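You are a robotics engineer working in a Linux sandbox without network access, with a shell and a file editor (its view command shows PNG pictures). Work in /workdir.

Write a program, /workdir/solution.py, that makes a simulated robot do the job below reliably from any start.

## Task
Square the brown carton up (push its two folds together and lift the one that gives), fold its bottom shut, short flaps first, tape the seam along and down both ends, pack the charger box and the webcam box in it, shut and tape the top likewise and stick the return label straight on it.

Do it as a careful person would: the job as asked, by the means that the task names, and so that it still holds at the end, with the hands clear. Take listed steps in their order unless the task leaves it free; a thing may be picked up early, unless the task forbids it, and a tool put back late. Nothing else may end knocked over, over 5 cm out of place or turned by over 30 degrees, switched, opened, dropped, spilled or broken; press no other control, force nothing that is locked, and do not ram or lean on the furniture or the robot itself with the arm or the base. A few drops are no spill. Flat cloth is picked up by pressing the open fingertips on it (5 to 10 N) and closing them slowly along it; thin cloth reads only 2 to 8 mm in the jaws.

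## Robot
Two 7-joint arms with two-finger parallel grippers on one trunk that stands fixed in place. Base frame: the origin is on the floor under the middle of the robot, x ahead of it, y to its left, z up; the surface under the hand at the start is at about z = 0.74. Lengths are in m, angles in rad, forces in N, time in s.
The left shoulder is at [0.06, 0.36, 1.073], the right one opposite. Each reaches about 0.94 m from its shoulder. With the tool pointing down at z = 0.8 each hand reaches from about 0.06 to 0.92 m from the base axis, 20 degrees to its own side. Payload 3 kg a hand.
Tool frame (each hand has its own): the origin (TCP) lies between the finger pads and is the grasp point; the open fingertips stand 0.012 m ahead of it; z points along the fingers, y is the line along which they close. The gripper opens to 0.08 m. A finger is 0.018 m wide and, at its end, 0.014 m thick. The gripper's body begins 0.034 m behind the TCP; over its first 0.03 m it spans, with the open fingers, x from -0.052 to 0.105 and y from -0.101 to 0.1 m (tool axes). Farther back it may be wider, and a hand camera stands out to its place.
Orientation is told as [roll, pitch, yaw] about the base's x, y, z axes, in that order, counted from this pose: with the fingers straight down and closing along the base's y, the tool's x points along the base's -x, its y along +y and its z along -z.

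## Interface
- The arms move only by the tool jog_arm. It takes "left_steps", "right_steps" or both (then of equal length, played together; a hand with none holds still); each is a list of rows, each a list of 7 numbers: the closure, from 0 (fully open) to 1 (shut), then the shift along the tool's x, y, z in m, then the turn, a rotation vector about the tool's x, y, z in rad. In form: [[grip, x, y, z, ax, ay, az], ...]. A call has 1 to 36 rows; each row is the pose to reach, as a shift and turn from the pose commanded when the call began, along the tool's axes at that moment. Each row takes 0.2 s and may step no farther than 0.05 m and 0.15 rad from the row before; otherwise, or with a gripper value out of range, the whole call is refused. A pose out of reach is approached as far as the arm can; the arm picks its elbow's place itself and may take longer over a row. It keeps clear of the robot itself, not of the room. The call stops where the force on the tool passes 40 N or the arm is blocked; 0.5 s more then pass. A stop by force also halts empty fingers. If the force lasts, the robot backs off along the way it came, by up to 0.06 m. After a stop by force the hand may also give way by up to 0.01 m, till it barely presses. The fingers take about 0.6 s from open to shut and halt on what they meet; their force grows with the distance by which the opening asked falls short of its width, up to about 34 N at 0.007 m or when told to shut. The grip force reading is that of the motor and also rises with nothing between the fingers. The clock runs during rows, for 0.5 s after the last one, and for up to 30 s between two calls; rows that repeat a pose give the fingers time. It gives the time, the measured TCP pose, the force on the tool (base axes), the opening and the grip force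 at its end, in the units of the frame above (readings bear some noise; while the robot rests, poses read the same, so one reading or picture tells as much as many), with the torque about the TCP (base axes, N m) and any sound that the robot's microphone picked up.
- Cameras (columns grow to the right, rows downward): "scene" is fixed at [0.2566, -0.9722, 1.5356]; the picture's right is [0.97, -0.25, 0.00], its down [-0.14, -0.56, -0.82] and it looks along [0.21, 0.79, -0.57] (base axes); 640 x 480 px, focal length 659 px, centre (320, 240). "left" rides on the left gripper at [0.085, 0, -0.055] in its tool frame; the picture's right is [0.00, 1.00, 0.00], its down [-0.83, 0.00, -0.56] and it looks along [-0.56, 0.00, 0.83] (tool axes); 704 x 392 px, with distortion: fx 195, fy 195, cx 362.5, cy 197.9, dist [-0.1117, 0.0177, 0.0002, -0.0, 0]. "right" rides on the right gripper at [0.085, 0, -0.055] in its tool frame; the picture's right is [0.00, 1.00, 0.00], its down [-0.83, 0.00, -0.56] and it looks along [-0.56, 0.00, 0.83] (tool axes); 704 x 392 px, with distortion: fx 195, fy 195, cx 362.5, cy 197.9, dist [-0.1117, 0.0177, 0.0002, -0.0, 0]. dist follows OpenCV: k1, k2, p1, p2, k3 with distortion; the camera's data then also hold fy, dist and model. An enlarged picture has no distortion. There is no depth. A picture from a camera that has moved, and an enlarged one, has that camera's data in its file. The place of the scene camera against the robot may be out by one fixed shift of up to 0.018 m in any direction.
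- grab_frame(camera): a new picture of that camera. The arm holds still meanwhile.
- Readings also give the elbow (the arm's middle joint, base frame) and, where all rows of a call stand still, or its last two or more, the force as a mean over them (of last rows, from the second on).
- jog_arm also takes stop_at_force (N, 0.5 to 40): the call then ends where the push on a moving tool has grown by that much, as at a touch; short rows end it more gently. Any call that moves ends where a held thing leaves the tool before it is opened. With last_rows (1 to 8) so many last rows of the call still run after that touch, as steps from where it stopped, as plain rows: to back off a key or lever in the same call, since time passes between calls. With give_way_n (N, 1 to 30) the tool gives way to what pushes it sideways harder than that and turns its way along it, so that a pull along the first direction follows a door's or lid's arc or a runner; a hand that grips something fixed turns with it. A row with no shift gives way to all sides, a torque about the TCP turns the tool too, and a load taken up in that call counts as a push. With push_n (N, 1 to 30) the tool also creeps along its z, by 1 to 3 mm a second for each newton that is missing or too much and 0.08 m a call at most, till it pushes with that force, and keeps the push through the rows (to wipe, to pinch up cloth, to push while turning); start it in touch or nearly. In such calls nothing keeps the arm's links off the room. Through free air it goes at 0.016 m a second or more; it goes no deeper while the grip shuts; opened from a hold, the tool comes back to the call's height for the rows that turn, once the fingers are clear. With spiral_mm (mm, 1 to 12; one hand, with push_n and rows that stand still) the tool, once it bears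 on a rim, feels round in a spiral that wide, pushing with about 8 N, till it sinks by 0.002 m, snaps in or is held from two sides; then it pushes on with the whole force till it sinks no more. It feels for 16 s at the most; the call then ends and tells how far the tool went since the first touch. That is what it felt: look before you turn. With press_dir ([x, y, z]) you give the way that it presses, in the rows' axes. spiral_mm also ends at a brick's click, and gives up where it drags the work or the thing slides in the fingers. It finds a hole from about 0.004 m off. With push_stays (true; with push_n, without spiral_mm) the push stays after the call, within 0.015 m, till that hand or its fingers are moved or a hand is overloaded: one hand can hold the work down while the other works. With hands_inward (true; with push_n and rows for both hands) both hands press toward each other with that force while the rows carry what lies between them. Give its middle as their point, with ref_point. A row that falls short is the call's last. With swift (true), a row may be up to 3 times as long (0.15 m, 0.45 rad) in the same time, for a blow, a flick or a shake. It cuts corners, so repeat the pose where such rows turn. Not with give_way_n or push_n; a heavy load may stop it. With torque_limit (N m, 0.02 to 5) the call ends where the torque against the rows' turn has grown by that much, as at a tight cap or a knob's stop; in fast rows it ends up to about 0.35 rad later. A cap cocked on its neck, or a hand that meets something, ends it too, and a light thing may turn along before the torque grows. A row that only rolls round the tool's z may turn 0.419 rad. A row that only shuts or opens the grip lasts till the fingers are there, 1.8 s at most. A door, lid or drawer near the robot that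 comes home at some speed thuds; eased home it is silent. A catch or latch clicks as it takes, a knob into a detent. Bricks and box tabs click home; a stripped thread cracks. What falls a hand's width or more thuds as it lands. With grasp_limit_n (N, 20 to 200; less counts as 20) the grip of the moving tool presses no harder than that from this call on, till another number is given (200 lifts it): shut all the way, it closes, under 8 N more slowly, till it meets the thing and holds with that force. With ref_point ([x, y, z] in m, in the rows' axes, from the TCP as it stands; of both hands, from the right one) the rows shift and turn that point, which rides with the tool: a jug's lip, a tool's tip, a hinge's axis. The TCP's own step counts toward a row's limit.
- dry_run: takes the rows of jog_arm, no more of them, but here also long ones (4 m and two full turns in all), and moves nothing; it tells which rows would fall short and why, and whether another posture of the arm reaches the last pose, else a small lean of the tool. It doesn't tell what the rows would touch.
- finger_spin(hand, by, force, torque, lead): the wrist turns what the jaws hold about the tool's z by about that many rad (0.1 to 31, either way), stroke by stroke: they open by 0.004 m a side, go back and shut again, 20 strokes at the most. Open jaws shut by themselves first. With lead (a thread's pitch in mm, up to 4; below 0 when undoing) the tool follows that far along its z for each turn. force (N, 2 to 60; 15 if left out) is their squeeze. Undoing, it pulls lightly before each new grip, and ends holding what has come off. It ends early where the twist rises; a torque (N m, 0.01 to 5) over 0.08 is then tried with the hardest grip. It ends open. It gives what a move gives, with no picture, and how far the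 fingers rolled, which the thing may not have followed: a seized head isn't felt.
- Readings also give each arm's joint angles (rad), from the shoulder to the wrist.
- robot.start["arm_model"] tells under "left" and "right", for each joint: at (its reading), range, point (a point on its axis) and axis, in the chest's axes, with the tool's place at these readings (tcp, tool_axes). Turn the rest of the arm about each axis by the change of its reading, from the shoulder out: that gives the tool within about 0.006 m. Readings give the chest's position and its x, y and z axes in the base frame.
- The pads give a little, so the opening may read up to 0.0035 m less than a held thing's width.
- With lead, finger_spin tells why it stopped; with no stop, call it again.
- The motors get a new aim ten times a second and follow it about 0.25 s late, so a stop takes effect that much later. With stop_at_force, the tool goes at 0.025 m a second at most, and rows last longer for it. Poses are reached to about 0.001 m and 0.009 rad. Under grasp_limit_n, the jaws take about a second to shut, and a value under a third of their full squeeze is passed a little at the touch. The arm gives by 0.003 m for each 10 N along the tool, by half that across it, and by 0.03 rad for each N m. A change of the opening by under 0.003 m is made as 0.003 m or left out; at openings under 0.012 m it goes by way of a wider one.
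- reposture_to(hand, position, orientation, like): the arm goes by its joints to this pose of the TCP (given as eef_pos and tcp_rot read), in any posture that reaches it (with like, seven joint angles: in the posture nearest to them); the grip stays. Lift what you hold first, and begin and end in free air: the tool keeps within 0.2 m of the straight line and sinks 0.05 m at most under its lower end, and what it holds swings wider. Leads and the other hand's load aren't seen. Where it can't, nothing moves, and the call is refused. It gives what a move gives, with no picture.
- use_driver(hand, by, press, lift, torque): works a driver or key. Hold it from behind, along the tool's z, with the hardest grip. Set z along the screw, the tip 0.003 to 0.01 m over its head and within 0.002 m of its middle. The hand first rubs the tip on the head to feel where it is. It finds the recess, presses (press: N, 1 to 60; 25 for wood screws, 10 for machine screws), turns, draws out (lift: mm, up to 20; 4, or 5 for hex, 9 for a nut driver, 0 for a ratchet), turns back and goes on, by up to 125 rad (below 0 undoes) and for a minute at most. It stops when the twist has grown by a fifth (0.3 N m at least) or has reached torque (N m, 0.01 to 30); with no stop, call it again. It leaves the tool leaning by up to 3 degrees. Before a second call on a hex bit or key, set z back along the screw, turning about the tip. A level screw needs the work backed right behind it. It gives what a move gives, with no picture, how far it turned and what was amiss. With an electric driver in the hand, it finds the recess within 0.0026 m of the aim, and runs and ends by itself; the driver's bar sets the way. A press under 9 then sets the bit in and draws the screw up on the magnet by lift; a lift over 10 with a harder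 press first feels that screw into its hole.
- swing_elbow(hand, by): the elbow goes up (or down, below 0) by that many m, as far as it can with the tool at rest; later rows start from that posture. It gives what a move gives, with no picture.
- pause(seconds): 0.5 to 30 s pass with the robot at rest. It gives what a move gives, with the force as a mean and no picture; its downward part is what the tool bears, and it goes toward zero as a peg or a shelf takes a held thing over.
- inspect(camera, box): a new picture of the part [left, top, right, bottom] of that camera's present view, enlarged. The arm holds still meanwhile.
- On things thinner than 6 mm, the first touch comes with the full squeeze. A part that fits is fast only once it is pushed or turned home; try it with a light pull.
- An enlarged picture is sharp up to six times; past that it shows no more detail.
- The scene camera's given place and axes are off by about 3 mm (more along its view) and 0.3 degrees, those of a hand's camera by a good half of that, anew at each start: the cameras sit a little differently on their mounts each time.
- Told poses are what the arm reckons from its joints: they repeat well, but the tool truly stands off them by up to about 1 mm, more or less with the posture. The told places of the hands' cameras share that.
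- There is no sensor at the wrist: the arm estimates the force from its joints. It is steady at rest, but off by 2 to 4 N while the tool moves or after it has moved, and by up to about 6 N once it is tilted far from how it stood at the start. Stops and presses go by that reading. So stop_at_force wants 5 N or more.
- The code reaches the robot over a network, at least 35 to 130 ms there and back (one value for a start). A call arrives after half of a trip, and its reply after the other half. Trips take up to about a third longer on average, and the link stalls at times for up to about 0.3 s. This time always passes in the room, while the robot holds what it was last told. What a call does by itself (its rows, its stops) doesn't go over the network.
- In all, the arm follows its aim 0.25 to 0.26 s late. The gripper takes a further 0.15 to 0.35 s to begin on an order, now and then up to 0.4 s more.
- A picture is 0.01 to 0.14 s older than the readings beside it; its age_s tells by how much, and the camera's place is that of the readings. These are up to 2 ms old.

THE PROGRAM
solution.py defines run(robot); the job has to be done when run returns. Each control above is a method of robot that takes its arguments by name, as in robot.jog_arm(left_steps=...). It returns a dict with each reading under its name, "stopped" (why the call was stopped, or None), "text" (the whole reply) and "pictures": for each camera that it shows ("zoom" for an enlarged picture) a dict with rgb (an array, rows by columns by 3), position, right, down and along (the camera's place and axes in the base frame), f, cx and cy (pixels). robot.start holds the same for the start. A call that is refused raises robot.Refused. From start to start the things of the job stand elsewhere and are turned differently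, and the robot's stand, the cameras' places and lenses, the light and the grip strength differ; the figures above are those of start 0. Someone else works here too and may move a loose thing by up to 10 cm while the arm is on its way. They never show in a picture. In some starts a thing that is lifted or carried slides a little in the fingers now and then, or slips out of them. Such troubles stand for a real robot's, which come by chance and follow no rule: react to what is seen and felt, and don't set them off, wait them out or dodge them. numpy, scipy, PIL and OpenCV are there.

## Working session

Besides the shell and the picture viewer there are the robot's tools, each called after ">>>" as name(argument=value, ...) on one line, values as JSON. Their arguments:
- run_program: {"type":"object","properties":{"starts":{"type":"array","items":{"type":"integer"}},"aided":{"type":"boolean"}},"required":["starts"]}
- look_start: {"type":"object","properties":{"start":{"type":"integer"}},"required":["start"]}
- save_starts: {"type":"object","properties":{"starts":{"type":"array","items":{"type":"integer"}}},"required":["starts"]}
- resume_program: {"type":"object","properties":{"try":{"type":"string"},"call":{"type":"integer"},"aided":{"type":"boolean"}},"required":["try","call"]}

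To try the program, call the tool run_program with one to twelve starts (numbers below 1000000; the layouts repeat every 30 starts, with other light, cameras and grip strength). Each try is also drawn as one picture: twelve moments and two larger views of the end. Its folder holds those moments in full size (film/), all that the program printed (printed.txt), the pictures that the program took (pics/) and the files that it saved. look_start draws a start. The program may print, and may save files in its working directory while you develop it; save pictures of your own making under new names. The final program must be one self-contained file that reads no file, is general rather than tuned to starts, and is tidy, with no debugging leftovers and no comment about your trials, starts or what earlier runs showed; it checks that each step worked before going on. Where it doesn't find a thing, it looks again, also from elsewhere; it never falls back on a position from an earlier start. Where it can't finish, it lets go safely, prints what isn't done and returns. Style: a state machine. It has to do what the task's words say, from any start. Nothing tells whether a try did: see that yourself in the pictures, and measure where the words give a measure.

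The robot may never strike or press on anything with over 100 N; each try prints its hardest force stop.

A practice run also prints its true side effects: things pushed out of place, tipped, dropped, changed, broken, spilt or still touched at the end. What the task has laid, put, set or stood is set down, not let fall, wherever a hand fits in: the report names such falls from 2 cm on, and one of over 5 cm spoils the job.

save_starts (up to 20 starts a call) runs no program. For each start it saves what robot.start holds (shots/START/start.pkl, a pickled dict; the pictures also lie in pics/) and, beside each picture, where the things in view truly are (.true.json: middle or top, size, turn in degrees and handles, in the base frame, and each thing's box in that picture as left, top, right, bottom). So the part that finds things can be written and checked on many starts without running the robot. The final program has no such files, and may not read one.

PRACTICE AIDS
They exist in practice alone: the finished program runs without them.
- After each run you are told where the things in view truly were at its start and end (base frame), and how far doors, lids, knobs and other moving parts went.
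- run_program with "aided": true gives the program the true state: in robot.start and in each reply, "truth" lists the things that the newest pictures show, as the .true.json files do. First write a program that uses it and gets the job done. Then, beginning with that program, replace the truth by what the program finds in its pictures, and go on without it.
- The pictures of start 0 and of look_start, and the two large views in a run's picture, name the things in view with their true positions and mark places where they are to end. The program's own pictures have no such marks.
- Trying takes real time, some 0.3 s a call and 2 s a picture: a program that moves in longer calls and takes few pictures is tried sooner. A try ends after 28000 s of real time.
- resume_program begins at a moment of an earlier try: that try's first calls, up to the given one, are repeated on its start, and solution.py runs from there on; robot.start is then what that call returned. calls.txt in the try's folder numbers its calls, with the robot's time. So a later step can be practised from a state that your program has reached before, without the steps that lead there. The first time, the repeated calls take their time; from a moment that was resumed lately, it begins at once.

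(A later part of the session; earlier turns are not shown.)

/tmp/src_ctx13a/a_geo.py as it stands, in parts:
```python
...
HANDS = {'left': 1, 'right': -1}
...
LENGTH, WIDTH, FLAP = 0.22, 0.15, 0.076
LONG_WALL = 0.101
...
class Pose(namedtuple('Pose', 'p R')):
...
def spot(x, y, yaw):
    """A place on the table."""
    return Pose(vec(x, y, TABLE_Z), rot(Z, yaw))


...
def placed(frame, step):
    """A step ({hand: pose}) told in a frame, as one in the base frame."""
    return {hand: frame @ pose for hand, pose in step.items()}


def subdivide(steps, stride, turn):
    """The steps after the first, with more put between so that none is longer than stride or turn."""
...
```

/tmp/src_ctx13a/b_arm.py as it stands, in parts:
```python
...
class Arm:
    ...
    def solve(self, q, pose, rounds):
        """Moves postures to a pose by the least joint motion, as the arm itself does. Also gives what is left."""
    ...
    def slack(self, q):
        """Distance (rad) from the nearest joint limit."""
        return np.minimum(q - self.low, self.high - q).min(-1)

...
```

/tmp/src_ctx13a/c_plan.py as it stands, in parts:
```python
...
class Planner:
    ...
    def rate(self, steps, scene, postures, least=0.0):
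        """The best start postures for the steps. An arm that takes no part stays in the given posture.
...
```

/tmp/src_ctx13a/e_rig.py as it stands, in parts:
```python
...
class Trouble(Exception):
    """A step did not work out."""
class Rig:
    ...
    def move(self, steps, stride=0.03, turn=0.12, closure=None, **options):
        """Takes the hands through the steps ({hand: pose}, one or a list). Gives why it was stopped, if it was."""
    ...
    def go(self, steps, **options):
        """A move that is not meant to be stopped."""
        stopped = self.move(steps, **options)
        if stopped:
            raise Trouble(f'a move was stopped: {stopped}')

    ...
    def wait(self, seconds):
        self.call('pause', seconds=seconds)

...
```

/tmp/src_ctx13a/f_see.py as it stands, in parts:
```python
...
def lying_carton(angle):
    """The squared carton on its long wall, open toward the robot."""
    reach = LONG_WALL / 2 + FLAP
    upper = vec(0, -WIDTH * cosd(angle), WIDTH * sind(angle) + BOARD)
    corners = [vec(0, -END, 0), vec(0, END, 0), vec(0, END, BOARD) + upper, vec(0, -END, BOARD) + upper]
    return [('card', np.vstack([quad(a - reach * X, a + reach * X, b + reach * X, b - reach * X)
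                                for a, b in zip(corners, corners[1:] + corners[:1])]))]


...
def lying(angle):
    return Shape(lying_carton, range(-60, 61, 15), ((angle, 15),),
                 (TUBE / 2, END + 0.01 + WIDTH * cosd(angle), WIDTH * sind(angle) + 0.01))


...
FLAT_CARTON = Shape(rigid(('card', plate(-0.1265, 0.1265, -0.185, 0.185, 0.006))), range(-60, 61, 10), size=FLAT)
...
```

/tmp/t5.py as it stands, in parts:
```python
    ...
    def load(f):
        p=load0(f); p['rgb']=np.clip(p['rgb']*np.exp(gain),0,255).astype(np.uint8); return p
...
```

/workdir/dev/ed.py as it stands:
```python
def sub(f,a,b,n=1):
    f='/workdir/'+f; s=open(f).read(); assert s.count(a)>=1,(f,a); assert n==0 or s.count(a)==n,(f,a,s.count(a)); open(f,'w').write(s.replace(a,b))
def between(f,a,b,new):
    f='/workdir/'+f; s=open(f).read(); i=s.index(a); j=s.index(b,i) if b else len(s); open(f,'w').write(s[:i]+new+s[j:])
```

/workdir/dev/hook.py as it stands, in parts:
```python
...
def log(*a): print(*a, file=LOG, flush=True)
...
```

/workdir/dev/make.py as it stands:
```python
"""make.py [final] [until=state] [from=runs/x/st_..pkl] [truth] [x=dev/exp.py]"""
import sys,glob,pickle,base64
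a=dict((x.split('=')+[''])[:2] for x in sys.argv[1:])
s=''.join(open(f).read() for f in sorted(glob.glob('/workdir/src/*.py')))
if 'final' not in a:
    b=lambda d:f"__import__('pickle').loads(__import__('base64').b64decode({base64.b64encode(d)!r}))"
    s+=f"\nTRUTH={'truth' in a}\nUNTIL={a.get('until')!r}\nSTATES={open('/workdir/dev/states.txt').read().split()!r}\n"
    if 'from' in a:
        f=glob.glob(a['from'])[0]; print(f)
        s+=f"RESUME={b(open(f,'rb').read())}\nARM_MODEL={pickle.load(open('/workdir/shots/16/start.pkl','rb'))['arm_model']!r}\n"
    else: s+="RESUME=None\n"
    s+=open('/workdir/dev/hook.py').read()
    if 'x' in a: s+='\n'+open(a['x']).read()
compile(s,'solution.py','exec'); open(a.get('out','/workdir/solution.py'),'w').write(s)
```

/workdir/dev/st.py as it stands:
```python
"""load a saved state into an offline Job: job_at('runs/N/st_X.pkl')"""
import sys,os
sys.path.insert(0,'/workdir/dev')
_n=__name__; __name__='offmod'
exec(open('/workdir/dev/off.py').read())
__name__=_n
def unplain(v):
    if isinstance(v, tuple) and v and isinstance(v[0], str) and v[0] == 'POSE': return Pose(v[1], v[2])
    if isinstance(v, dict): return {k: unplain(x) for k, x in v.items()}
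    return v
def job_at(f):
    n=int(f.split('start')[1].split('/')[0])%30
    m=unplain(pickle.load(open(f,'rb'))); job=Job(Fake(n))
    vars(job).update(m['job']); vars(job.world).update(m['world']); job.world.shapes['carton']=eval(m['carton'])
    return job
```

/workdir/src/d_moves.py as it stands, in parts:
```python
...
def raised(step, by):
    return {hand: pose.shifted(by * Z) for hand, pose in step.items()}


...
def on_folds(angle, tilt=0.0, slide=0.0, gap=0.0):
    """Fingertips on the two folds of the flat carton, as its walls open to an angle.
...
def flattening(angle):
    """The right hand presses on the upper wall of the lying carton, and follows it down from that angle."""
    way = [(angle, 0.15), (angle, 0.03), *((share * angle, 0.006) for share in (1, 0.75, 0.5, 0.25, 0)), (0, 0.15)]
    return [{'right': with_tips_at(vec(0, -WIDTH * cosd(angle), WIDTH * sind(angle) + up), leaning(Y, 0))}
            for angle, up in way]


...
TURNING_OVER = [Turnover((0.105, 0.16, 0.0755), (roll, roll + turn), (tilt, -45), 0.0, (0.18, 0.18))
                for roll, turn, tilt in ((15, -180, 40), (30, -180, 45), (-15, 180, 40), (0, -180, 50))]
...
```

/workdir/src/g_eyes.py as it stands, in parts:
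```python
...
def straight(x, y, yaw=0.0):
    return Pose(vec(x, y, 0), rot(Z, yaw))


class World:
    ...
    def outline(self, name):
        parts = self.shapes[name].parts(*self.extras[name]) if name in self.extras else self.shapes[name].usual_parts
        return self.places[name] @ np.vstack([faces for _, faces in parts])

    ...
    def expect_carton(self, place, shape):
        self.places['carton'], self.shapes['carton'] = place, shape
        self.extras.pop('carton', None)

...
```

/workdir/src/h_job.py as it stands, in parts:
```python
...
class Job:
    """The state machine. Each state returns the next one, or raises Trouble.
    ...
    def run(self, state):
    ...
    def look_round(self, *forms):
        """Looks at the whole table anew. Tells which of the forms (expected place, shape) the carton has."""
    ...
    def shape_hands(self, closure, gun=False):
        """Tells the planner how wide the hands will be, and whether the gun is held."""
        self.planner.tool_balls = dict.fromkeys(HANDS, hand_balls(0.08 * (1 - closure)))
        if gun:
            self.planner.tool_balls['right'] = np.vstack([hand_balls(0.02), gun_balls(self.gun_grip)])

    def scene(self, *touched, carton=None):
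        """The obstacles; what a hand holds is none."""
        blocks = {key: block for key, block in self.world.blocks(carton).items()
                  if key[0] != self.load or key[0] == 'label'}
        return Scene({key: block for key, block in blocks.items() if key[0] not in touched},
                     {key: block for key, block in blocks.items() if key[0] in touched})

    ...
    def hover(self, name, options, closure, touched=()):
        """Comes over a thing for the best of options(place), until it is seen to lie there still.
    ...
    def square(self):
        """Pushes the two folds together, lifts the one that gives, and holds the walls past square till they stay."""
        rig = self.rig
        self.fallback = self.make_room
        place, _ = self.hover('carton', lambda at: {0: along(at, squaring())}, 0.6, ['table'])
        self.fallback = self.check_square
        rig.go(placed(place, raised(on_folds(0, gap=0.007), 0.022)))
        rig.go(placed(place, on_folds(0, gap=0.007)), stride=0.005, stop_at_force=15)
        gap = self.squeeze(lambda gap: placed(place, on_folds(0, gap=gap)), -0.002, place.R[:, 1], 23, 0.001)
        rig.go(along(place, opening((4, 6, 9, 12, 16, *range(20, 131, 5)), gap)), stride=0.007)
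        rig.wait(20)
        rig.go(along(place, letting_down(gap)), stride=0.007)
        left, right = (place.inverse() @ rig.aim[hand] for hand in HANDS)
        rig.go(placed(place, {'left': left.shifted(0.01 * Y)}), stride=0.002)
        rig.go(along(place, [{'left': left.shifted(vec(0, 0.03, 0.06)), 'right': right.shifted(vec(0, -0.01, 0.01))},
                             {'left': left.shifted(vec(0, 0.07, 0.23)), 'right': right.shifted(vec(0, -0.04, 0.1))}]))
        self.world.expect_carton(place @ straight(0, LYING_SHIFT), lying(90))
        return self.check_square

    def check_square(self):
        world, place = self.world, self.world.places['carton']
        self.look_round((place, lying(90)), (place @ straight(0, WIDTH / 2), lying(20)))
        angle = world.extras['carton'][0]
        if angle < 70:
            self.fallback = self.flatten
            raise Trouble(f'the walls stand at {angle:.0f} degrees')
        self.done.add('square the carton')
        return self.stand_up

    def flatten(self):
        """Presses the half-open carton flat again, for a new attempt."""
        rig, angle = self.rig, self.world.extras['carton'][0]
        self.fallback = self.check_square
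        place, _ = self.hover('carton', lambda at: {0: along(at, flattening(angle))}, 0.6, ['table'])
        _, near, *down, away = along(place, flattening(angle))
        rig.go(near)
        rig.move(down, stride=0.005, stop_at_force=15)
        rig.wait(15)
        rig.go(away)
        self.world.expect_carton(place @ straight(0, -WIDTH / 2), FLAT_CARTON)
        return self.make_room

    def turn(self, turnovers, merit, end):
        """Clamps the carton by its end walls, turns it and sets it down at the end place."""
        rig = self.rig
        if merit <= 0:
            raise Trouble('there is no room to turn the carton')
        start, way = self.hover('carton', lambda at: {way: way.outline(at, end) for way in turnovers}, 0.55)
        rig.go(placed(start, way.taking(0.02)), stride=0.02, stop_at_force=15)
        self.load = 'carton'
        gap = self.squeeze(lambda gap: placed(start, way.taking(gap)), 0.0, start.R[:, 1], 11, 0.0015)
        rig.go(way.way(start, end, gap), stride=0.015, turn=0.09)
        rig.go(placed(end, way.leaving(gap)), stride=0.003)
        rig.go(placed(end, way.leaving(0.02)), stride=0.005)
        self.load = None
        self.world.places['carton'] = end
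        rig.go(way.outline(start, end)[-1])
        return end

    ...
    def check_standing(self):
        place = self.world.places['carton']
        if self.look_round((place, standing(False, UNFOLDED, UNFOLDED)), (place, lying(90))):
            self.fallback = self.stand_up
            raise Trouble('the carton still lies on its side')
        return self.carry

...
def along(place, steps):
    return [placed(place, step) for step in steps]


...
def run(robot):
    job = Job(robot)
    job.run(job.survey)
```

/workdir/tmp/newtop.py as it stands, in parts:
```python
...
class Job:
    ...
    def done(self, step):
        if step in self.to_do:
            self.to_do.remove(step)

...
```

View /workdir/tmp/m.png

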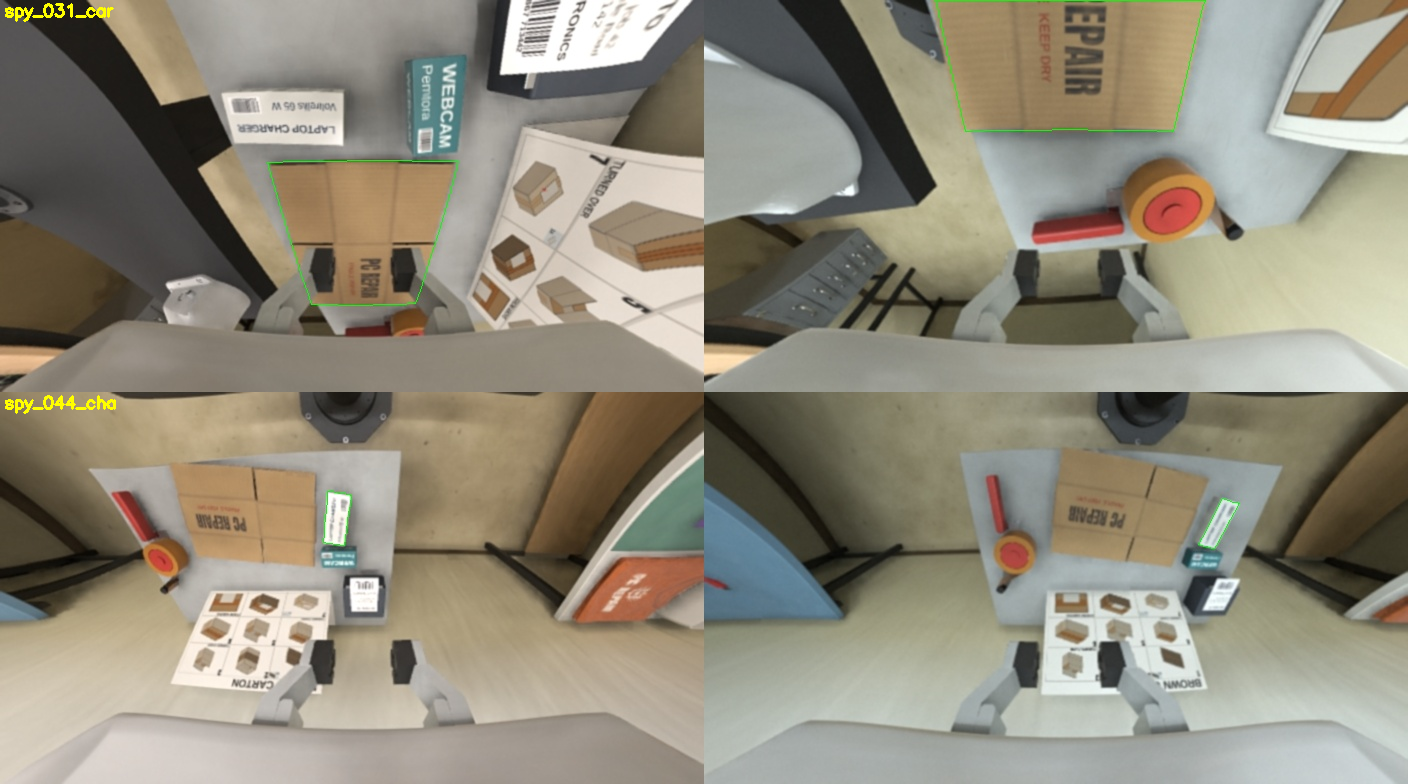

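```bash
cd /workdir && python - <<'E'
import sys; sys.path.insert(0,'dev')
from ed import *
sub('src/f_see.py','''    """The squared carton on its long wall, open toward the robot."""
    reach = LONG_WALL / 2 + FLAP
''','''    """The carton on its long wall, open toward the robot. Its walls open to 135 degrees at most."""
    reach, angle = LONG_WALL / 2 + FLAP, min(angle, 135)
''')
f='src/h_job.py'
sub(f,"rig.go(placed(place, raised(on_folds(0, gap=0.007), 0.022)))","rig.go(placed(place, raised(on_folds(0, gap=0.007), 0.07)))")
between(f,"    def check_square(self):","    def turn(self",'''    def check_square(self):
        world, place = self.world, self.world.places['carton']
        self.done.discard('square the carton')
        self.look_round((place, lying(90)), (place @ straight(0, WIDTH / 2), lying(20)))
        angle = world.extras['carton'][0]
        if not 70 < angle < 120:
            self.fallback = self.flatten if angle < 90 else self.survey
            raise Trouble(f'the walls stand at {angle:.0f} degrees')
        self.done.add('square the carton')
        return self.stand_up

    def flatten(self):
        """Presses the carton flat again if it is half open, for a new attempt."""
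        rig, place, angle = self.rig, self.world.places['carton'], self.world.extras['carton'][0]
        self.fallback = self.check_square
        if angle > 6:
            place, _ = self.hover('carton', lambda at: {0: along(at, flattening(angle))}, 0.6, ['table'])
            _, near, *down, away = along(place, flattening(angle))
            rig.go(near)
            rig.move(down, stride=0.005, stop_at_force=15)
            rig.wait(15)
            rig.go(away)
        self.world.expect_carton(place @ straight(0, -WIDTH / 2), FLAT_CARTON)
        return self.make_room

''')
sub(f,'''            self.fallback = self.stand_up
            raise Trouble('the carton still lies on its side')''','''            self.fallback = self.check_square
            raise Trouble('the carton still lies on its side')''')
E
grep -h "check_square" -A14 runs/08[3]*/log.txt runs/079*/log.txt | grep "spy carton" | sed 's/.*ex=//' | cut -c1-8 | sort | uniq -c | sort -rn | head -20; grep -v "\] rep \|route" runs/083_start600018/log.txt | grep "== turn_over" -A22 | cut -c1-170
```

```text
      8 [91.] mo
      4 [90.] mo
      3 [88.] mo
      2 [89.] mo
      2 [82.] mo
      1 [85.] mo
      1 [84.] mo
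      1 [83.] mo
      1 [80.] mo
      1 [79.] mo
      1 [182.] m
      1 [-2.] mo
[277] == turn_over t=498.3
  place[working_place] 0.44 (array([ 0.369, -0.068]), -8) 202.1s
  place[landing] 0.39 (array([ 0.414, -0.128]), 0) 11.4s
  plan Turnover(heights=(0.105, 0.16, 0.0755), rolls=(30, -150), tilts=(45, -45), forward=0.0, to 0.39 right joint limit
  [290] jog LR FL[0.5, 1.4, -1.5] FR[-1.1, -0.6, -0.9] w 0.0798 0.0799  
  [291] jog LR FL[0.5, 1.4, -1.5] FR[-1.1, -0.6, -1.0] w 0.0363 0.0359  
  [293] spy carton m=1.06 [ 0.394 -0.17 ] -25.8 ex=[90. 90. 90. 90.] moved [0. 0.] -0.2
  CANNOT FOLLOW
  plan Turnover(heights=(0.105, 0.16, 0.0755), rolls=(30, -150), tilts=(45, -45), forward=0.0, to 0.38 right joint limit
  [298] jog LR FL[1.1, 1.1, -2.2] FR[0.6, -0.1, 0.9] w 0.0363 0.0359  
  [299] jog LR FL[1.2, 1.1, -2.2] FR[0.6, -0.1, 0.9] w 0.0363 0.0359  
  [301] spy carton m=1.07 [ 0.395 -0.169] -25.6 ex=[90. 89. 90. 90.] moved [-0.  1.] 0.2
  CANNOT FOLLOW
  plan Turnover(heights=(0.105, 0.16, 0.0755), rolls=(30, -150), tilts=(45, -45), forward=0.0, to 0.39 right joint limit
  [306] jog LR FL[1.8, 0.6, -1.9] FR[-0.1, -0.5, -0.2] w 0.0363 0.0359  
  [307] jog LR FL[1.9, 0.5, -1.9] FR[-0.2, -0.5, -0.1] w 0.0363 0.0359  
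  [309] spy carton m=1.07 [ 0.395 -0.169] -25.8 ex=[90. 90. 90. 90.] moved [0. 1.] -0.2
  [310] jog LR FL[1.3, 1.0, -0.2] FR[0.7, -0.1, 1.5] w 0.0363 0.0359  
  [311] jog LR FL[1.4, 6.4, 0.1] FR[-0.9, -5.5, 0.0] w 0.0364 0.036  
  [312] jog LR FL[2.1, 9.6, 1.0] FR[-2.4, -9.4, 0.4] w 0.0365 0.036  
  [313] jog LR FL[3.3, 11.9, 0.7] FR[-3.2, -11.3, -0.1] w 0.0366 0.0361  
  [314] jog LR FL[-1.8, 10.1, -2.8] FR[2.6, -8.5, 1.0] w 0.0366 0.0361  
  [315] jog LR FL[-1.8, 10.7, -3.0] FR[1.1, -7.6, -0.4] w 0.0366 0.036  
```

```bash
cd /workdir && python - <<'E'
import sys; sys.path.insert(0,'dev')
from ed import *
sub('src/h_job.py','''        if not 70 < angle < 120:
            self.fallback = self.flatten if angle < 90 else self.survey
''','''        if angle < 70:
            self.fallback = self.flatten
''')
E
cat > /tmp/a.py <<'E'
exec(open('/workdir/dev/st.py').read()); job=job_at('runs/083_start600018/st_277_turn_over.pkl')
L=pickle.load(open('runs/083_start600018/look_308.pkl','rb')); q=L['q']
start=Pose(*L['places']['carton']); end=spot(0.414,-0.128,0)
way=[w for w in TURNING_OVER if w.rolls==(30,-150) and w.tilts==(45,-45)][0]
steps=way.outline(start,end); job.shape_hands(0.55)
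plan=job.planner.rate(steps,job.scene('carton'),job.planner.parked); print(plan)
fine=steps[:1]+subdivide(steps,0.04,0.17)
for h in HANDS:
    arm=job.planner.arms[h]; qq=q[h][None]; print(h,'actual',qq)
    for i,s in enumerate(fine):
        qq,m=arm.solve(qq,s[h],3)
        if m[0]>1e-3 or arm.slack(qq)[0]<0.03: print(i,len(fine),qq[0],round(m[0],4),round(float(arm.slack(qq)[0]),3))
E
python /tmp/a.py; grep "== turn_over" -A45 runs/083_start600018/log.txt | cut -c1-130 | grep -v "jog\|spy" | head -34
```

```text
Plan(merit=np.float64(0.39180067792246537), postures={'left': array([ 0.63,  0.35, -0.16,  1.9 ,  0.86,  1.46,  1.46]), 'right': array([-1.05, -0.69,  0.65,  2.9 ,  1.05,  1.66,  1.21])}, why='right joint limit')
left actual [[ 0.61  0.35 -0.13  1.9   0.85  1.46  1.46]]
right actual [[-0.99 -0.66  0.59  2.9   1.03  1.63  1.23]]
41 42 [-1.55 -0.26  1.36  2.47  0.86  1.57 -2.04] 0.0026 0.563
[277] == turn_over t=498.3
  place[working_place] 0.44 (array([ 0.369, -0.068]), -8) 202.1s
  place[landing] 0.39 (array([ 0.414, -0.128]), 0) 11.4s
  plan Turnover(heights=(0.105, 0.16, 0.0755), rolls=(30, -150), tilts=(45, -45), forward=0.0, to 0.39 right joint limit
  route 1.00 ['left', 'right']
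  [278] rep left FL[1.1, 1.2, -1.3] FR[-0.5, 0.3, 0.5] w 0.0798 0.0799  
  [279] rep left FL[1.3, 1.8, -0.5] FR[-0.9, 0.0, 0.5] w 0.0798 0.0799  
  [280] rep left FL[1.3, 2.2, -1.6] FR[-0.8, 0.0, 0.5] w 0.0798 0.0799  
  [281] rep left FL[-0.9, -0.6, -1.8] FR[-0.1, 0.4, 0.8] w 0.0798 0.0799  
  [282] rep left FL[0.1, 2.0, -1.0] FR[0.7, -0.1, 0.6] w 0.0798 0.0799  
  [283] rep left FL[0.1, 1.6, -1.5] FR[0.8, 0.0, 0.6] w 0.0798 0.0799  
  [284] rep right FL[0.1, 1.6, -1.3] FR[0.1, -0.9, 0.6] w 0.0798 0.0799  
  [285] rep right FL[0.4, 2.2, -2.1] FR[0.2, -0.8, 0.2] w 0.0798 0.0799  
  [286] rep right FL[2.1, 0.6, -1.9] FR[0.1, 0.7, 0.4] w 0.0798 0.0799  
  [287] rep right FL[3.0, 1.3, -1.0] FR[0.7, -0.8, 1.2] w 0.0798 0.0799  
  [288] rep right FL[2.5, 2.0, -0.7] FR[-0.6, 0.0, 1.6] w 0.0798 0.0799  
  [289] rep right FL[0.4, 1.6, -1.5] FR[-0.7, -0.6, -1.0] w 0.0798 0.0799  
  CANNOT FOLLOW
  plan Turnover(heights=(0.105, 0.16, 0.0755), rolls=(30, -150), tilts=(45, -45), forward=0.0, to 0.38 right joint limit
  route 1.00 ['left', 'right']
  [294] rep left FL[-1.3, -0.8, -1.2] FR[-1.2, -0.7, -0.8] w 0.0363 0.0359  
  [295] rep left FL[0.3, 0.7, -3.4] FR[0.0, -0.6, 0.2] w 0.0363 0.0359  
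  [296] rep right FL[0.9, 0.1, -3.4] FR[-0.7, 0.1, 0.2] w 0.0363 0.0359  
  [297] rep right FL[1.1, 1.0, -2.2] FR[0.5, -0.2, 0.9] w 0.0363 0.0359  
  CANNOT FOLLOW
  plan Turnover(heights=(0.105, 0.16, 0.0755), rolls=(30, -150), tilts=(45, -45), forward=0.0, to 0.39 right joint limit
  route 1.00 ['left', 'right']
  [302] rep left FL[0.6, 1.4, -1.1] FR[0.8, 0.1, 1.2] w 0.0363 0.0359  
  [303] rep left FL[0.2, 1.8, -0.7] FR[1.1, -1.1, 0.5] w 0.0363 0.0359  
  [304] rep right FL[1.8, 0.5, -1.9] FR[-0.3, -0.2, -0.3] w 0.0363 0.0359  
  [305] rep right FL[1.9, 0.6, -1.9] FR[-0.2, -0.5, -0.1] w 0.0363 0.0359  
```

```bash
cd /workdir && python dev/make.py from='runs/083_start600013/st_033_check_square.pkl' until=take_gun
```

```text
runs/083_start600013/st_033_check_square.pkl
```

>>> resume_program(try="runs/083_start600013", call=33)

```text
start 600013: the program ran to its end; ended at 319 s after 146 calls; force stops 1, the hardest at 40 N; side effects: none; picture: runs/084_start600013/film.png
truly, at the start (base frame, m): brown carton middle [0.47, -0.155, 0.742], turned -90.0 degrees; charger box middle [0.399, 0.029, 0.758], turned 169.0 degrees; brown carton inside top [0.425, -0.155, 0.818], turned -90.0 degrees; webcam box middle [0.556, 0.016, 0.76], turned -90.0 degrees; return label middle [0.65, 0.085, 0.815], turned -90.0 degrees; brown carton back wall middle [0.47, -0.305, 0.751], turned to 178.0 degrees (shut 90.0, open 0.0); label feeder middle [0.676, 0.085, 0.777], turned -90.0 degrees; brown carton right wall middle [0.47, -0.34, 0.744], turned to 2.0 degrees (shut 90.0, open 0.0); brown carton back top flap middle [0.559, -0.305, 0.751], turned to 0.0 degrees (shut 90.0, open 0.0); brown carton right top flap middle [0.555, -0.34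, 0.744], turned to -0.0 degrees (shut 90.0, open 0.0); brown carton back bottom flap middle [0.381, -0.305, 0.751], turned to 0.0 degrees (shut 90.0, open 0.0); brown carton right bottom flap middle [0.385, -0.34, 0.744], turned to -0.0 degrees (shut 90.0, open 0.0); red tape gun middle [0.504, -0.526, 0.769], turned 2.0 degrees; carton leaflet middle [0.759, -0.23, 0.882], turned -90.0 degrees; brown carton left top flap middle [0.555, -0.12, 0.748], turned to 0.0 degrees (shut 90.0, open 0.0); brown carton left wall middle [0.47, -0.12, 0.748], turned to 2.0 degrees (shut 90.0, open 0.0)
truly, at the end (base frame, m): brown carton middle [0.356, -0.128, 0.866], turned -117.0 degrees; charger box middle [0.452, 0.02, 0.758], turned 172.0 degrees; brown carton inside top [0.425, -0.163, 0.911], turned -117.0 degrees; webcam box middle [0.556, 0.016, 0.76], turned -90.0 degrees; return label middle [0.65, 0.085, 0.815], turned -90.0 degrees; brown carton right bottom flap middle [0.391, -0.233, 0.909], turned to 96.1 degrees (shut 90.0, open 0.0); brown carton right wall middle [0.372, -0.266, 0.866], turned to 87.5 degrees (shut 90.0, open 0.0); brown carton back bottom flap middle [0.463, -0.19, 0.94], turned to 53.1 degrees (shut 90.0, open 0.0); brown carton front bottom flap middle [0.383, -0.142, 0.94], turned to 53.0 degrees (shut 90.0, open 0.0); brown carton back wall middle [0.49, -0.204, 0.866], turned to 92.5 degrees (shut 90.0, open 0.0); red tape gun middle [0.504, -0.526, 0.769], turned 2.0 degrees; brown carton right top flap middle [0.372, -0.266, 0.782], turned to 0.0 degrees (shut 90.0, open 0.0)
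truly, parts that move: brown carton back wall turns from 90 (shut) to 0 (open) degrees: 178 at the start, 45.5 to 178 on the way, 92.5 at the end; brown carton right wall turns from 90 (shut) to 0 (open) degrees: 2 at the start, 2 to 134.5 on the way, 87.5 at the end; brown carton back top flap turns from 90 (shut) to 0 (open) degrees: 0 at the start, 0 to 1.3 on the way, 1.3 at the end; brown carton right top flap turns from 90 (shut) to 0 (open) degrees: -0 at the start, -0 to -0 on the way, 0 at the end; brown carton back bottom flap turns from 90 (shut) to 0 (open) degrees: 0 at the start, -1.8 to 90.5 on the way, 53.1 at the end; brown carton right bottom flap turns from 90 (shut) to 0 (open) degrees: -0 at the start, -0.2 to 158.1 on the way, 96.1 at the end; brown carton left top flap turns from 90 (shut) to 0 (open) degrees: 0 at the start, 0 to 0 on the way, 0 at the end; brown carton left wall turns from 90 (shut) to 0 (open) degrees: 2 at the start, 2 to 134.5 on the way, 87.5 at the end
check_square: the walls stand at -3 degrees
@ 44 Not done: tape the bottom, pack the charger box, pack the webcam box, fold the top, tape the top, put the tape gun back, stick the label
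end 179 take_gun 166s
```

```bash
cd /workdir && grep -v "\] rep \|\] jog \|route\|spy tape\|spy label" runs/084_start600013/log.txt | cut -c1-130 | head -60
```

```text
[33] == check_square t=48.1
  plan 0 0.98 right joint limit
  [44] spy carton m=0.96 [ 0.455 -0.157] -7.9 ex=[-3.] moved [-2. 70.] -0.3
  [44] spy charger box m=0.87 [0.45  0.016] 169.6 ex=[] moved [-53.   3.] 0.1
  [44] spy webcam box m=0.97 [0.558 0.017] 89.4 ex=[] moved [-0. -3.] -0.0
[44] TROUBLE <run_path>.Trouble: the walls stand at -3 degrees
[45] == flatten t=64.0
[45] == make_room t=64.0
  place[squaring_place] 0.50 (array([ 0.443, -0.241]), -8) 0.9s
  place[working_place] 0.63 (array([ 0.42 , -0.168]), -24) 1.8s
  plan 0 0.67 right joint limit
  [57] spy carton m=1.06 [ 0.448 -0.229] -8.1 ex=[] moved [3. 2.] -0.2
[61] == square t=86.3
  plan 0 0.52 right ('tape gun', 122)
  [69] spy carton m=1.05 [ 0.444 -0.237] -6.9 ex=[] moved [0. 4.] 1.0
  [83] pau  FL[0.3, 1.0, -0.8] FR[-0.8, -4.3, 0.0] w 0.0315 0.0317  
[86] == check_square t=145.7
  plan 0 0.98 right joint limit
  [97] spy carton m=1.05 [ 0.438 -0.263] -7.6 ex=[89.] moved [-3.  2.] -0.7
  [97] spy charger box m=1.01 [0.45  0.021] 171.5 ex=[] moved [ 1. -5.] 1.9
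  [97] spy webcam box m=0.98 [0.557 0.018] 89.5 ex=[] moved [1. 0.] 0.1
[97] == stand_up t=157.7
  place[working_place] 0.63 (array([ 0.42 , -0.168]), -24) 1.5s
  place[landing] 0.48 (array([ 0.465, -0.29 ]), -16) 7.2s
  plan Turnover(heights=(0.108, 0.18, 0.1265), rolls=(-45, 45), tilts=(40, 28), forward=0.031, to 0.48 right joint limit
  [107] spy carton m=1.09 [ 0.436 -0.265] -4.9 ex=[94.] moved [-2. -2.] 2.7
[117] == check_standing t=203.6
  plan 0 0.98 right joint limit
  [126] spy carton m=1.12 [ 0.471 -0.29 ] -16.1 ex=[-2.  5.  4. -0.] moved [6. 2.] -0.5
  [126] spy charger box m=0.99 [0.45 0.02] 171.4 ex=[] moved [0. 0.] -0.1
  [126] spy webcam box m=0.77 [0.559 0.017] 89.0 ex=[] moved [-1. -1.] -0.5
[126] == carry t=213.0
  plan 0 0.79 right joint limit
  [134] spy carton m=1.06 [ 0.47  -0.289] -16.2 ex=[-1.  4.  2. -0.] moved [-1. -0.] -0.0
[139] == fold_short t=235.2
  plan 15 0.76 left ('carton', 0)
  [149] spy carton m=1.09 [ 0.419 -0.165] -24.7 ex=[1. 3. 2. 1.] moved [-2.  2.] -0.5
  [152] pau  FL[0.5, -1.7, 5.0] FR[0.8, 2.5, 4.5] w 0.08 0.08  
[154] == fold_long t=274.2
  plan left 0.90 left singularity
  [164] spy carton m=1.06 [ 0.423 -0.166] -27.1 ex=[ 3.  2. 88. 88.] moved [4. 1.] -2.4
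  [168] pau  FL[8.2, -3.1, 15.2] FR[-10.1, 1.6, 19.4] w 0.0 0.0  
  [171] spy carton m=1.06 [ 0.424 -0.168] -28.5 ex=[55. 56. 89. 92.] moved [ 2. -2.] -1.4
[171] == take_gun t=306.9
```

```bash
cd /workdir && cat > dev/x_flatmoved.py <<'E'
def experiment(job):
    hover = job.hover; shifts = [straight(0.0, -0.05, 0), straight(0.06, 0.0, 0), straight(-0.03, 0.02, 8)]
    def wrong(name, *a):
        place, key = hover(name, *a)
        if CUR[0] == 'square' and shifts:
            place = place @ shifts.pop(0); log('  FAKE'); job.world.places['carton'] = place
        return place, key
    job.hover = wrong
    job.run(job.square)
E
ls runs/083_start600007/st_0*; python dev/make.py from='runs/083_start600007/st_*_square.pkl' until=carry x=dev/x_flatmoved.py
```

```text
runs/083_start600007/st_000_survey.pkl
runs/083_start600007/st_007_make_room.pkl
runs/083_start600007/st_031_square.pkl
runs/083_start600007/st_060_check_square.pkl
runs/083_start600007/st_071_stand_up.pkl
runs/083_start600007/st_060_check_square.pkl
```

```bash
cd /workdir && python dev/make.py from='runs/083_start600007/st_031_square.pkl' until=carry x=dev/x_flatmoved.py
```

```text
runs/083_start600007/st_031_square.pkl
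```

>>> resume_program(try="runs/083_start600007", call=31)

```text
start 600007: the program ran to its end; ended at 46 s after 0 calls; force stops 0; side effects: none; picture: runs/085_start600007/film.png
truly, at the start (base frame, m): brown carton middle [0.487, -0.026, 0.742], turned -85.0 degrees; charger box middle [0.439, 0.179, 0.758], turned -161.0 degrees; brown carton inside top [0.443, -0.03, 0.818], turned -85.0 degrees; webcam box middle [0.62, 0.21, 0.76], turned -49.0 degrees; return label middle [0.761, 0.224, 0.815], turned -83.0 degrees; brown carton back top flap middle [0.589, -0.167, 0.751], turned to 0.0 degrees (shut 90.0, open 0.0); brown carton back wall middle [0.501, -0.175, 0.751], turned to 178.0 degrees (shut 90.0, open 0.0); brown carton right wall middle [0.504, -0.21, 0.744], turned to 2.0 degrees (shut 90.0, open 0.0); brown carton front top flap middle [0.575, -0.017, 0.742], turned to 0.0 degrees (shut 90.0, open 0.0); carton leaflet middle [0.808, -0.081, 0.882], turned -91.0 degrees; brown carton left top flap middle [0.568, 0.017, 0.748], turned to 0.0 degrees (shut 90.0, open 0.0); brown carton back bottom flap middle [0.413, -0.183, 0.751], turned to 0.0 degrees (shut 90.0, open 0.0); brown carton left wall middle [0.484, 0.009, 0.748], turned to 2.0 degrees (shut 90.0, open 0.0); brown carton right bottom flap middle [0.42, -0.218, 0.744], turned to -0.0 degrees (shut 90.0, open 0.0); brown carton front bottom flap middle [0.399, -0.034, 0.742], turned to 0.0 degrees (shut 90.0, open 0.0); brown carton left bottom flap middle [0.399, 0.001, 0.748], turned to 0.0 degrees (shut 90.0, open 0.0)
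truly, at the end (base frame, m): brown carton middle [0.485, 0.001, 0.742], turned -84.0 degrees; charger box middle [0.439, 0.179, 0.758], turned -161.0 degrees; brown carton inside top [0.44, -0.004, 0.818], turned -84.0 degrees; webcam box middle [0.62, 0.21, 0.76], turned -49.0 degrees; return label middle [0.761, 0.224, 0.815], turned -83.0 degrees; brown carton left wall middle [0.481, 0.036, 0.748], turned to 2.0 degrees (shut 90.0, open 0.0); brown carton back wall middle [0.5, -0.148, 0.751], turned to 178.0 degrees (shut 90.0, open 0.0); brown carton right wall middle [0.503, -0.183, 0.744], turned to 2.0 degrees (shut 90.0, open 0.0); brown carton left bottom flap middle [0.397, 0.027, 0.748], turned to 0.0 degrees (shut 90.0, open 0.0); brown carton left top flap middle [0.566, 0.044, 0.748], turned to 0.0 degrees (shut 90.0, open 0.0); brown carton right bottom flap middle [0.419, -0.192, 0.744], turned to 0.0 degrees (shut 90.0, open 0.0); brown carton right top flap middle [0.588, -0.175, 0.744], turned to 0.0 degrees (shut 90.0, open 0.0); brown carton back bottom flap middle [0.411, -0.157, 0.751], turned to 0.0 degrees (shut 90.0, open 0.0); brown carton back top flap middle [0.588, -0.139, 0.751], turned to 0.0 degrees (shut 90.0, open 0.0); brown carton front bottom flap middle [0.396, -0.008, 0.742], turned to 0.1 degrees (shut 90.0, open 0.0); brown carton front top flap middle [0.573, 0.01, 0.742], turned to 0.1 degrees (shut 90.0, open 0.0)
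truly, parts that move: brown carton back top flap turns from 90 (shut) to 0 (open) degrees: 0 at the start, 0 to 0 on the way, 0 at the end; brown carton back wall turns from 90 (shut) to 0 (open) degrees: 178 at the start, 178 to 178 on the way, 178 at the end; brown carton right wall turns from 90 (shut) to 0 (open) degrees: 2 at the start, 2 to 2 on the way, 2 at the end; brown carton front top flap turns from 90 (shut) to 0 (open) degrees: 0 at the start, 0 to 0.1 on the way, 0.1 at the end; brown carton left top flap turns from 90 (shut) to 0 (open) degrees: 0 at the start, 0 to 0 on the way, 0 at the end; brown carton back bottom flap turns from 90 (shut) to 0 (open) degrees: 0 at the start, 0 to 0 on the way, 0 at the end; brown carton left wall turns from 90 (shut) to 0 (open) degrees: 2 at the start, 2 to 2 on the way, 2 at the end; brown carton right bottom flap turns from 90 (shut) to 0 (open) degrees: -0 at the start, -0 to -0 on the way, 0 at the end
31 square EXC AttributeError("Can't get local object 'experiment.<locals>.wrong'")
end 31 square 0s
```

```bash
cd /workdir && grep -v "\] rep \|\] jog \|route\|spy tape\|spy label\|spy web\|spy char" runs/085_start600007/log.txt | cut -c1-150 | head -60
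```

```text
[31] == square t=46.2
Traceback (most recent call last):
  File "solution.py", line 2405, in run
    (globals()['experiment'](job) if 'experiment' in globals() else job.run(state))
     ~~~~~~~~~~~~~~~~~~~~~~~^^^^^
  File "solution.py", line 2418, in experiment
    job.run(job.square)
    ~~~~~~~^^^^^^^^^^^^
  File "solution.py", line 1430, in run
    state = state()
  File "solution.py", line 2375, in g
    pickle.dump(plain(mem), open(f'st_{N[0]:03d}_{name}.pkl', 'wb')); w.views = views
    ~~~~~~~~~~~^^^^^^^^^^^^^^^^^^^^^^^^^^^^^^^^^^^^^^^^^^^^^^^^^^^^^
AttributeError: Can't get local object 'experiment.<locals>.wrong'
```

```bash
cd /workdir && cat > dev/x_flatmoved.py <<'E'
def experiment(job):
    hover = Job.hover; shifts = [straight(0.0, -0.05, 0), straight(0.06, 0.0, 0), straight(-0.03, 0.02, 8)]
    def wrong(self, name, *a):
        place, key = hover(self, name, *a)
        if CUR[0] == 'square' and shifts:
            place = place @ shifts.pop(0); log('  FAKE'); job.world.places['carton'] = place
        return place, key
    Job.hover = wrong
    job.run(job.square)
E
python dev/make.py from='runs/083_start600007/st_031_square.pkl' until=carry x=dev/x_flatmoved.py
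```

```text
runs/083_start600007/st_031_square.pkl
```

>>> resume_program(try="runs/083_start600007", call=31)

```text
start 600007: the program ran to its end; ended at 228 s after 104 calls; force stops 0; side effects: none; picture: runs/086_start600007/film.png
truly, at the start (base frame, m): brown carton middle [0.487, -0.026, 0.742], turned -85.0 degrees; charger box middle [0.439, 0.179, 0.758], turned -161.0 degrees; brown carton inside top [0.443, -0.03, 0.818], turned -85.0 degrees; webcam box middle [0.62, 0.21, 0.76], turned -49.0 degrees; return label middle [0.761, 0.224, 0.815], turned -83.0 degrees; brown carton back top flap middle [0.589, -0.167, 0.751], turned to 0.0 degrees (shut 90.0, open 0.0); brown carton back wall middle [0.501, -0.175, 0.751], turned to 178.0 degrees (shut 90.0, open 0.0); brown carton right wall middle [0.504, -0.21, 0.744], turned to 2.0 degrees (shut 90.0, open 0.0); brown carton front top flap middle [0.575, -0.017, 0.742], turned to 0.0 degrees (shut 90.0, open 0.0); carton leaflet middle [0.808, -0.081, 0.882], turned -91.0 degrees; brown carton left top flap middle [0.568, 0.017, 0.748], turned to 0.0 degrees (shut 90.0, open 0.0); brown carton back bottom flap middle [0.413, -0.183, 0.751], turned to 0.0 degrees (shut 90.0, open 0.0); brown carton left wall middle [0.484, 0.009, 0.748], turned to 2.0 degrees (shut 90.0, open 0.0); brown carton right bottom flap middle [0.42, -0.218, 0.744], turned to -0.0 degrees (shut 90.0, open 0.0); brown carton front bottom flap middle [0.399, -0.034, 0.742], turned to 0.0 degrees (shut 90.0, open 0.0); brown carton left bottom flap middle [0.399, 0.001, 0.748], turned to 0.0 degrees (shut 90.0, open 0.0)
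truly, at the end (base frame, m): brown carton middle [0.401, -0.123, 0.866], turned -90.0 degrees; charger box middle [0.439, 0.179, 0.758], turned -161.0 degrees; brown carton inside top [0.478, -0.123, 0.911], turned -90.0 degrees; webcam box middle [0.62, 0.21, 0.76], turned -49.0 degrees; return label middle [0.761, 0.224, 0.815], turned -83.0 degrees; brown carton right bottom flap middle [0.477, -0.234, 0.951], turned to 0.0 degrees (shut 90.0, open 0.0); brown carton right wall middle [0.478, -0.234, 0.866], turned to 90.5 degrees (shut 90.0, open 0.0); brown carton front bottom flap middle [0.401, -0.123, 0.955], turned to 0.1 degrees (shut 90.0, open 0.0); brown carton back bottom flap middle [0.555, -0.122, 0.955], turned to 0.0 degrees (shut 90.0, open 0.0); red tape gun middle [0.543, -0.355, 0.769], turned -8.0 degrees
truly, parts that move: brown carton back top flap turns from 90 (shut) to 0 (open) degrees: 0 at the start, -0.3 to 0 on the way, -0.3 at the end; brown carton back wall turns from 90 (shut) to 0 (open) degrees: 178 at the start, 45 to 178 on the way, 89.5 at the end; brown carton right wall turns from 90 (shut) to 0 (open) degrees: 2 at the start, 2 to 135 on the way, 90.5 at the end; brown carton front top flap turns from 90 (shut) to 0 (open) degrees: 0 at the start, 0 to 0.7 on the way, 0.7 at the end; brown carton left top flap turns from 90 (shut) to 0 (open) degrees: 0 at the start, 0 to 0.6 on the way, 0.6 at the end; brown carton back bottom flap turns from 90 (shut) to 0 (open) degrees: 0 at the start, 0 to 0 on the way, 0 at the end; brown carton left wall turns from 90 (shut) to 0 (open) degrees: 2 at the start, 2 to 135 on the way, 90.5 at the end; brown carton right bottom flap turns from 90 (shut) to 0 (open) degrees: -0 at the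 start, -0 to -0 on the way, 0 at the end
square: a move was stopped: stopped in row 5 (right hand): the force on the tool changed by as much as was asked; the commanded pose now lies on the row's line, as far along as the tool got
@ 45 57 not seen carton 0.52
check_square: the walls stand at -0 degrees
@ 57 Not done: fold the bottom, tape the bottom, pack the charger box, pack the webcam box, fold the top, tape the top, put the tape gun back, stick the label
end 135 carry 115s
```

```bash
cd /workdir && grep -v "\] rep \|\] jog \|route\|spy tape\|spy label\|spy web\|spy char" runs/086_start600007/log.txt | cut -c1-150 | head -60
```

```text
[31] == square t=46.2
  plan 0 0.66 right ('tape gun', 122)
  [43] spy carton m=1.00 [ 0.492 -0.072] 6.2 ex=[] moved [0. 0.] 0.4
  FAKE
[45] TROUBLE <run_path>.Trouble: a move was stopped: stopped in row 5 (right hand): the force on the tool changed by as much as was asked; the command
[46] == check_square t=64.2
  plan 0 0.98 right joint limit
  [57] spy carton m=0.52 [ 0.516 -0.065] -74.7 ex=[30.] moved [25. 55.] -80.9
  [57] spy carton m=0.96 [0.484 0.   ] 6.3 ex=[-0.] moved [  1. 123.] 0.1
[57] TROUBLE <run_path>.Trouble: the walls stand at -0 degrees
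[58] == flatten t=78.5
[58] == make_room t=78.5
  place[squaring_place] 0.53 (array([ 0.493, -0.074]), 6) 0.6s
  place[working_place] 0.57 (array([ 0.47 , -0.092]), -32) 4.9s
[58] == square t=78.5
  plan 0 0.65 right ('tape gun', 122)
  [70] spy carton m=1.00 [ 0.491 -0.073] 6.2 ex=[] moved [-1.  1.] -0.1
  FAKE
  [85] pau  FL[-2.5, 2.4, 0.7] FR[-1.0, -4.6, 0.6] w 0.0323 0.0321  
[88] == check_square t=151.9
  plan 0 0.98 right joint limit
  [99] spy carton m=0.92 [ 0.494 -0.097] 4.3 ex=[86.] moved [-60.   4.] -1.9
[99] == stand_up t=165.1
  place[working_place] 0.57 (array([ 0.47 , -0.092]), -32) 6.5s
  place[landing] 0.67 (array([ 0.475, -0.122]), 0) 0.2s
  plan Turnover(heights=(0.108, 0.18, 0.1265), rolls=(-45, 45), tilts=(40, 28), forward=0.031, to 0.67 left joint limit
  [111] spy carton m=1.09 [ 0.49  -0.098] 5.8 ex=[91.] moved [-4. -1.] 1.5
[122] == check_standing t=211.6
  plan 0 0.98 right joint limit
  [131] spy carton m=1.10 [ 0.478 -0.123] 0.1 ex=[-0.  3.  2.  3.] moved [ 3. -1.] -0.0
[131] == carry t=220.8
```

```bash
cd /workdir; python dev/make.py; awk 'length>120' src/*.py
```

```text
(no output)
```

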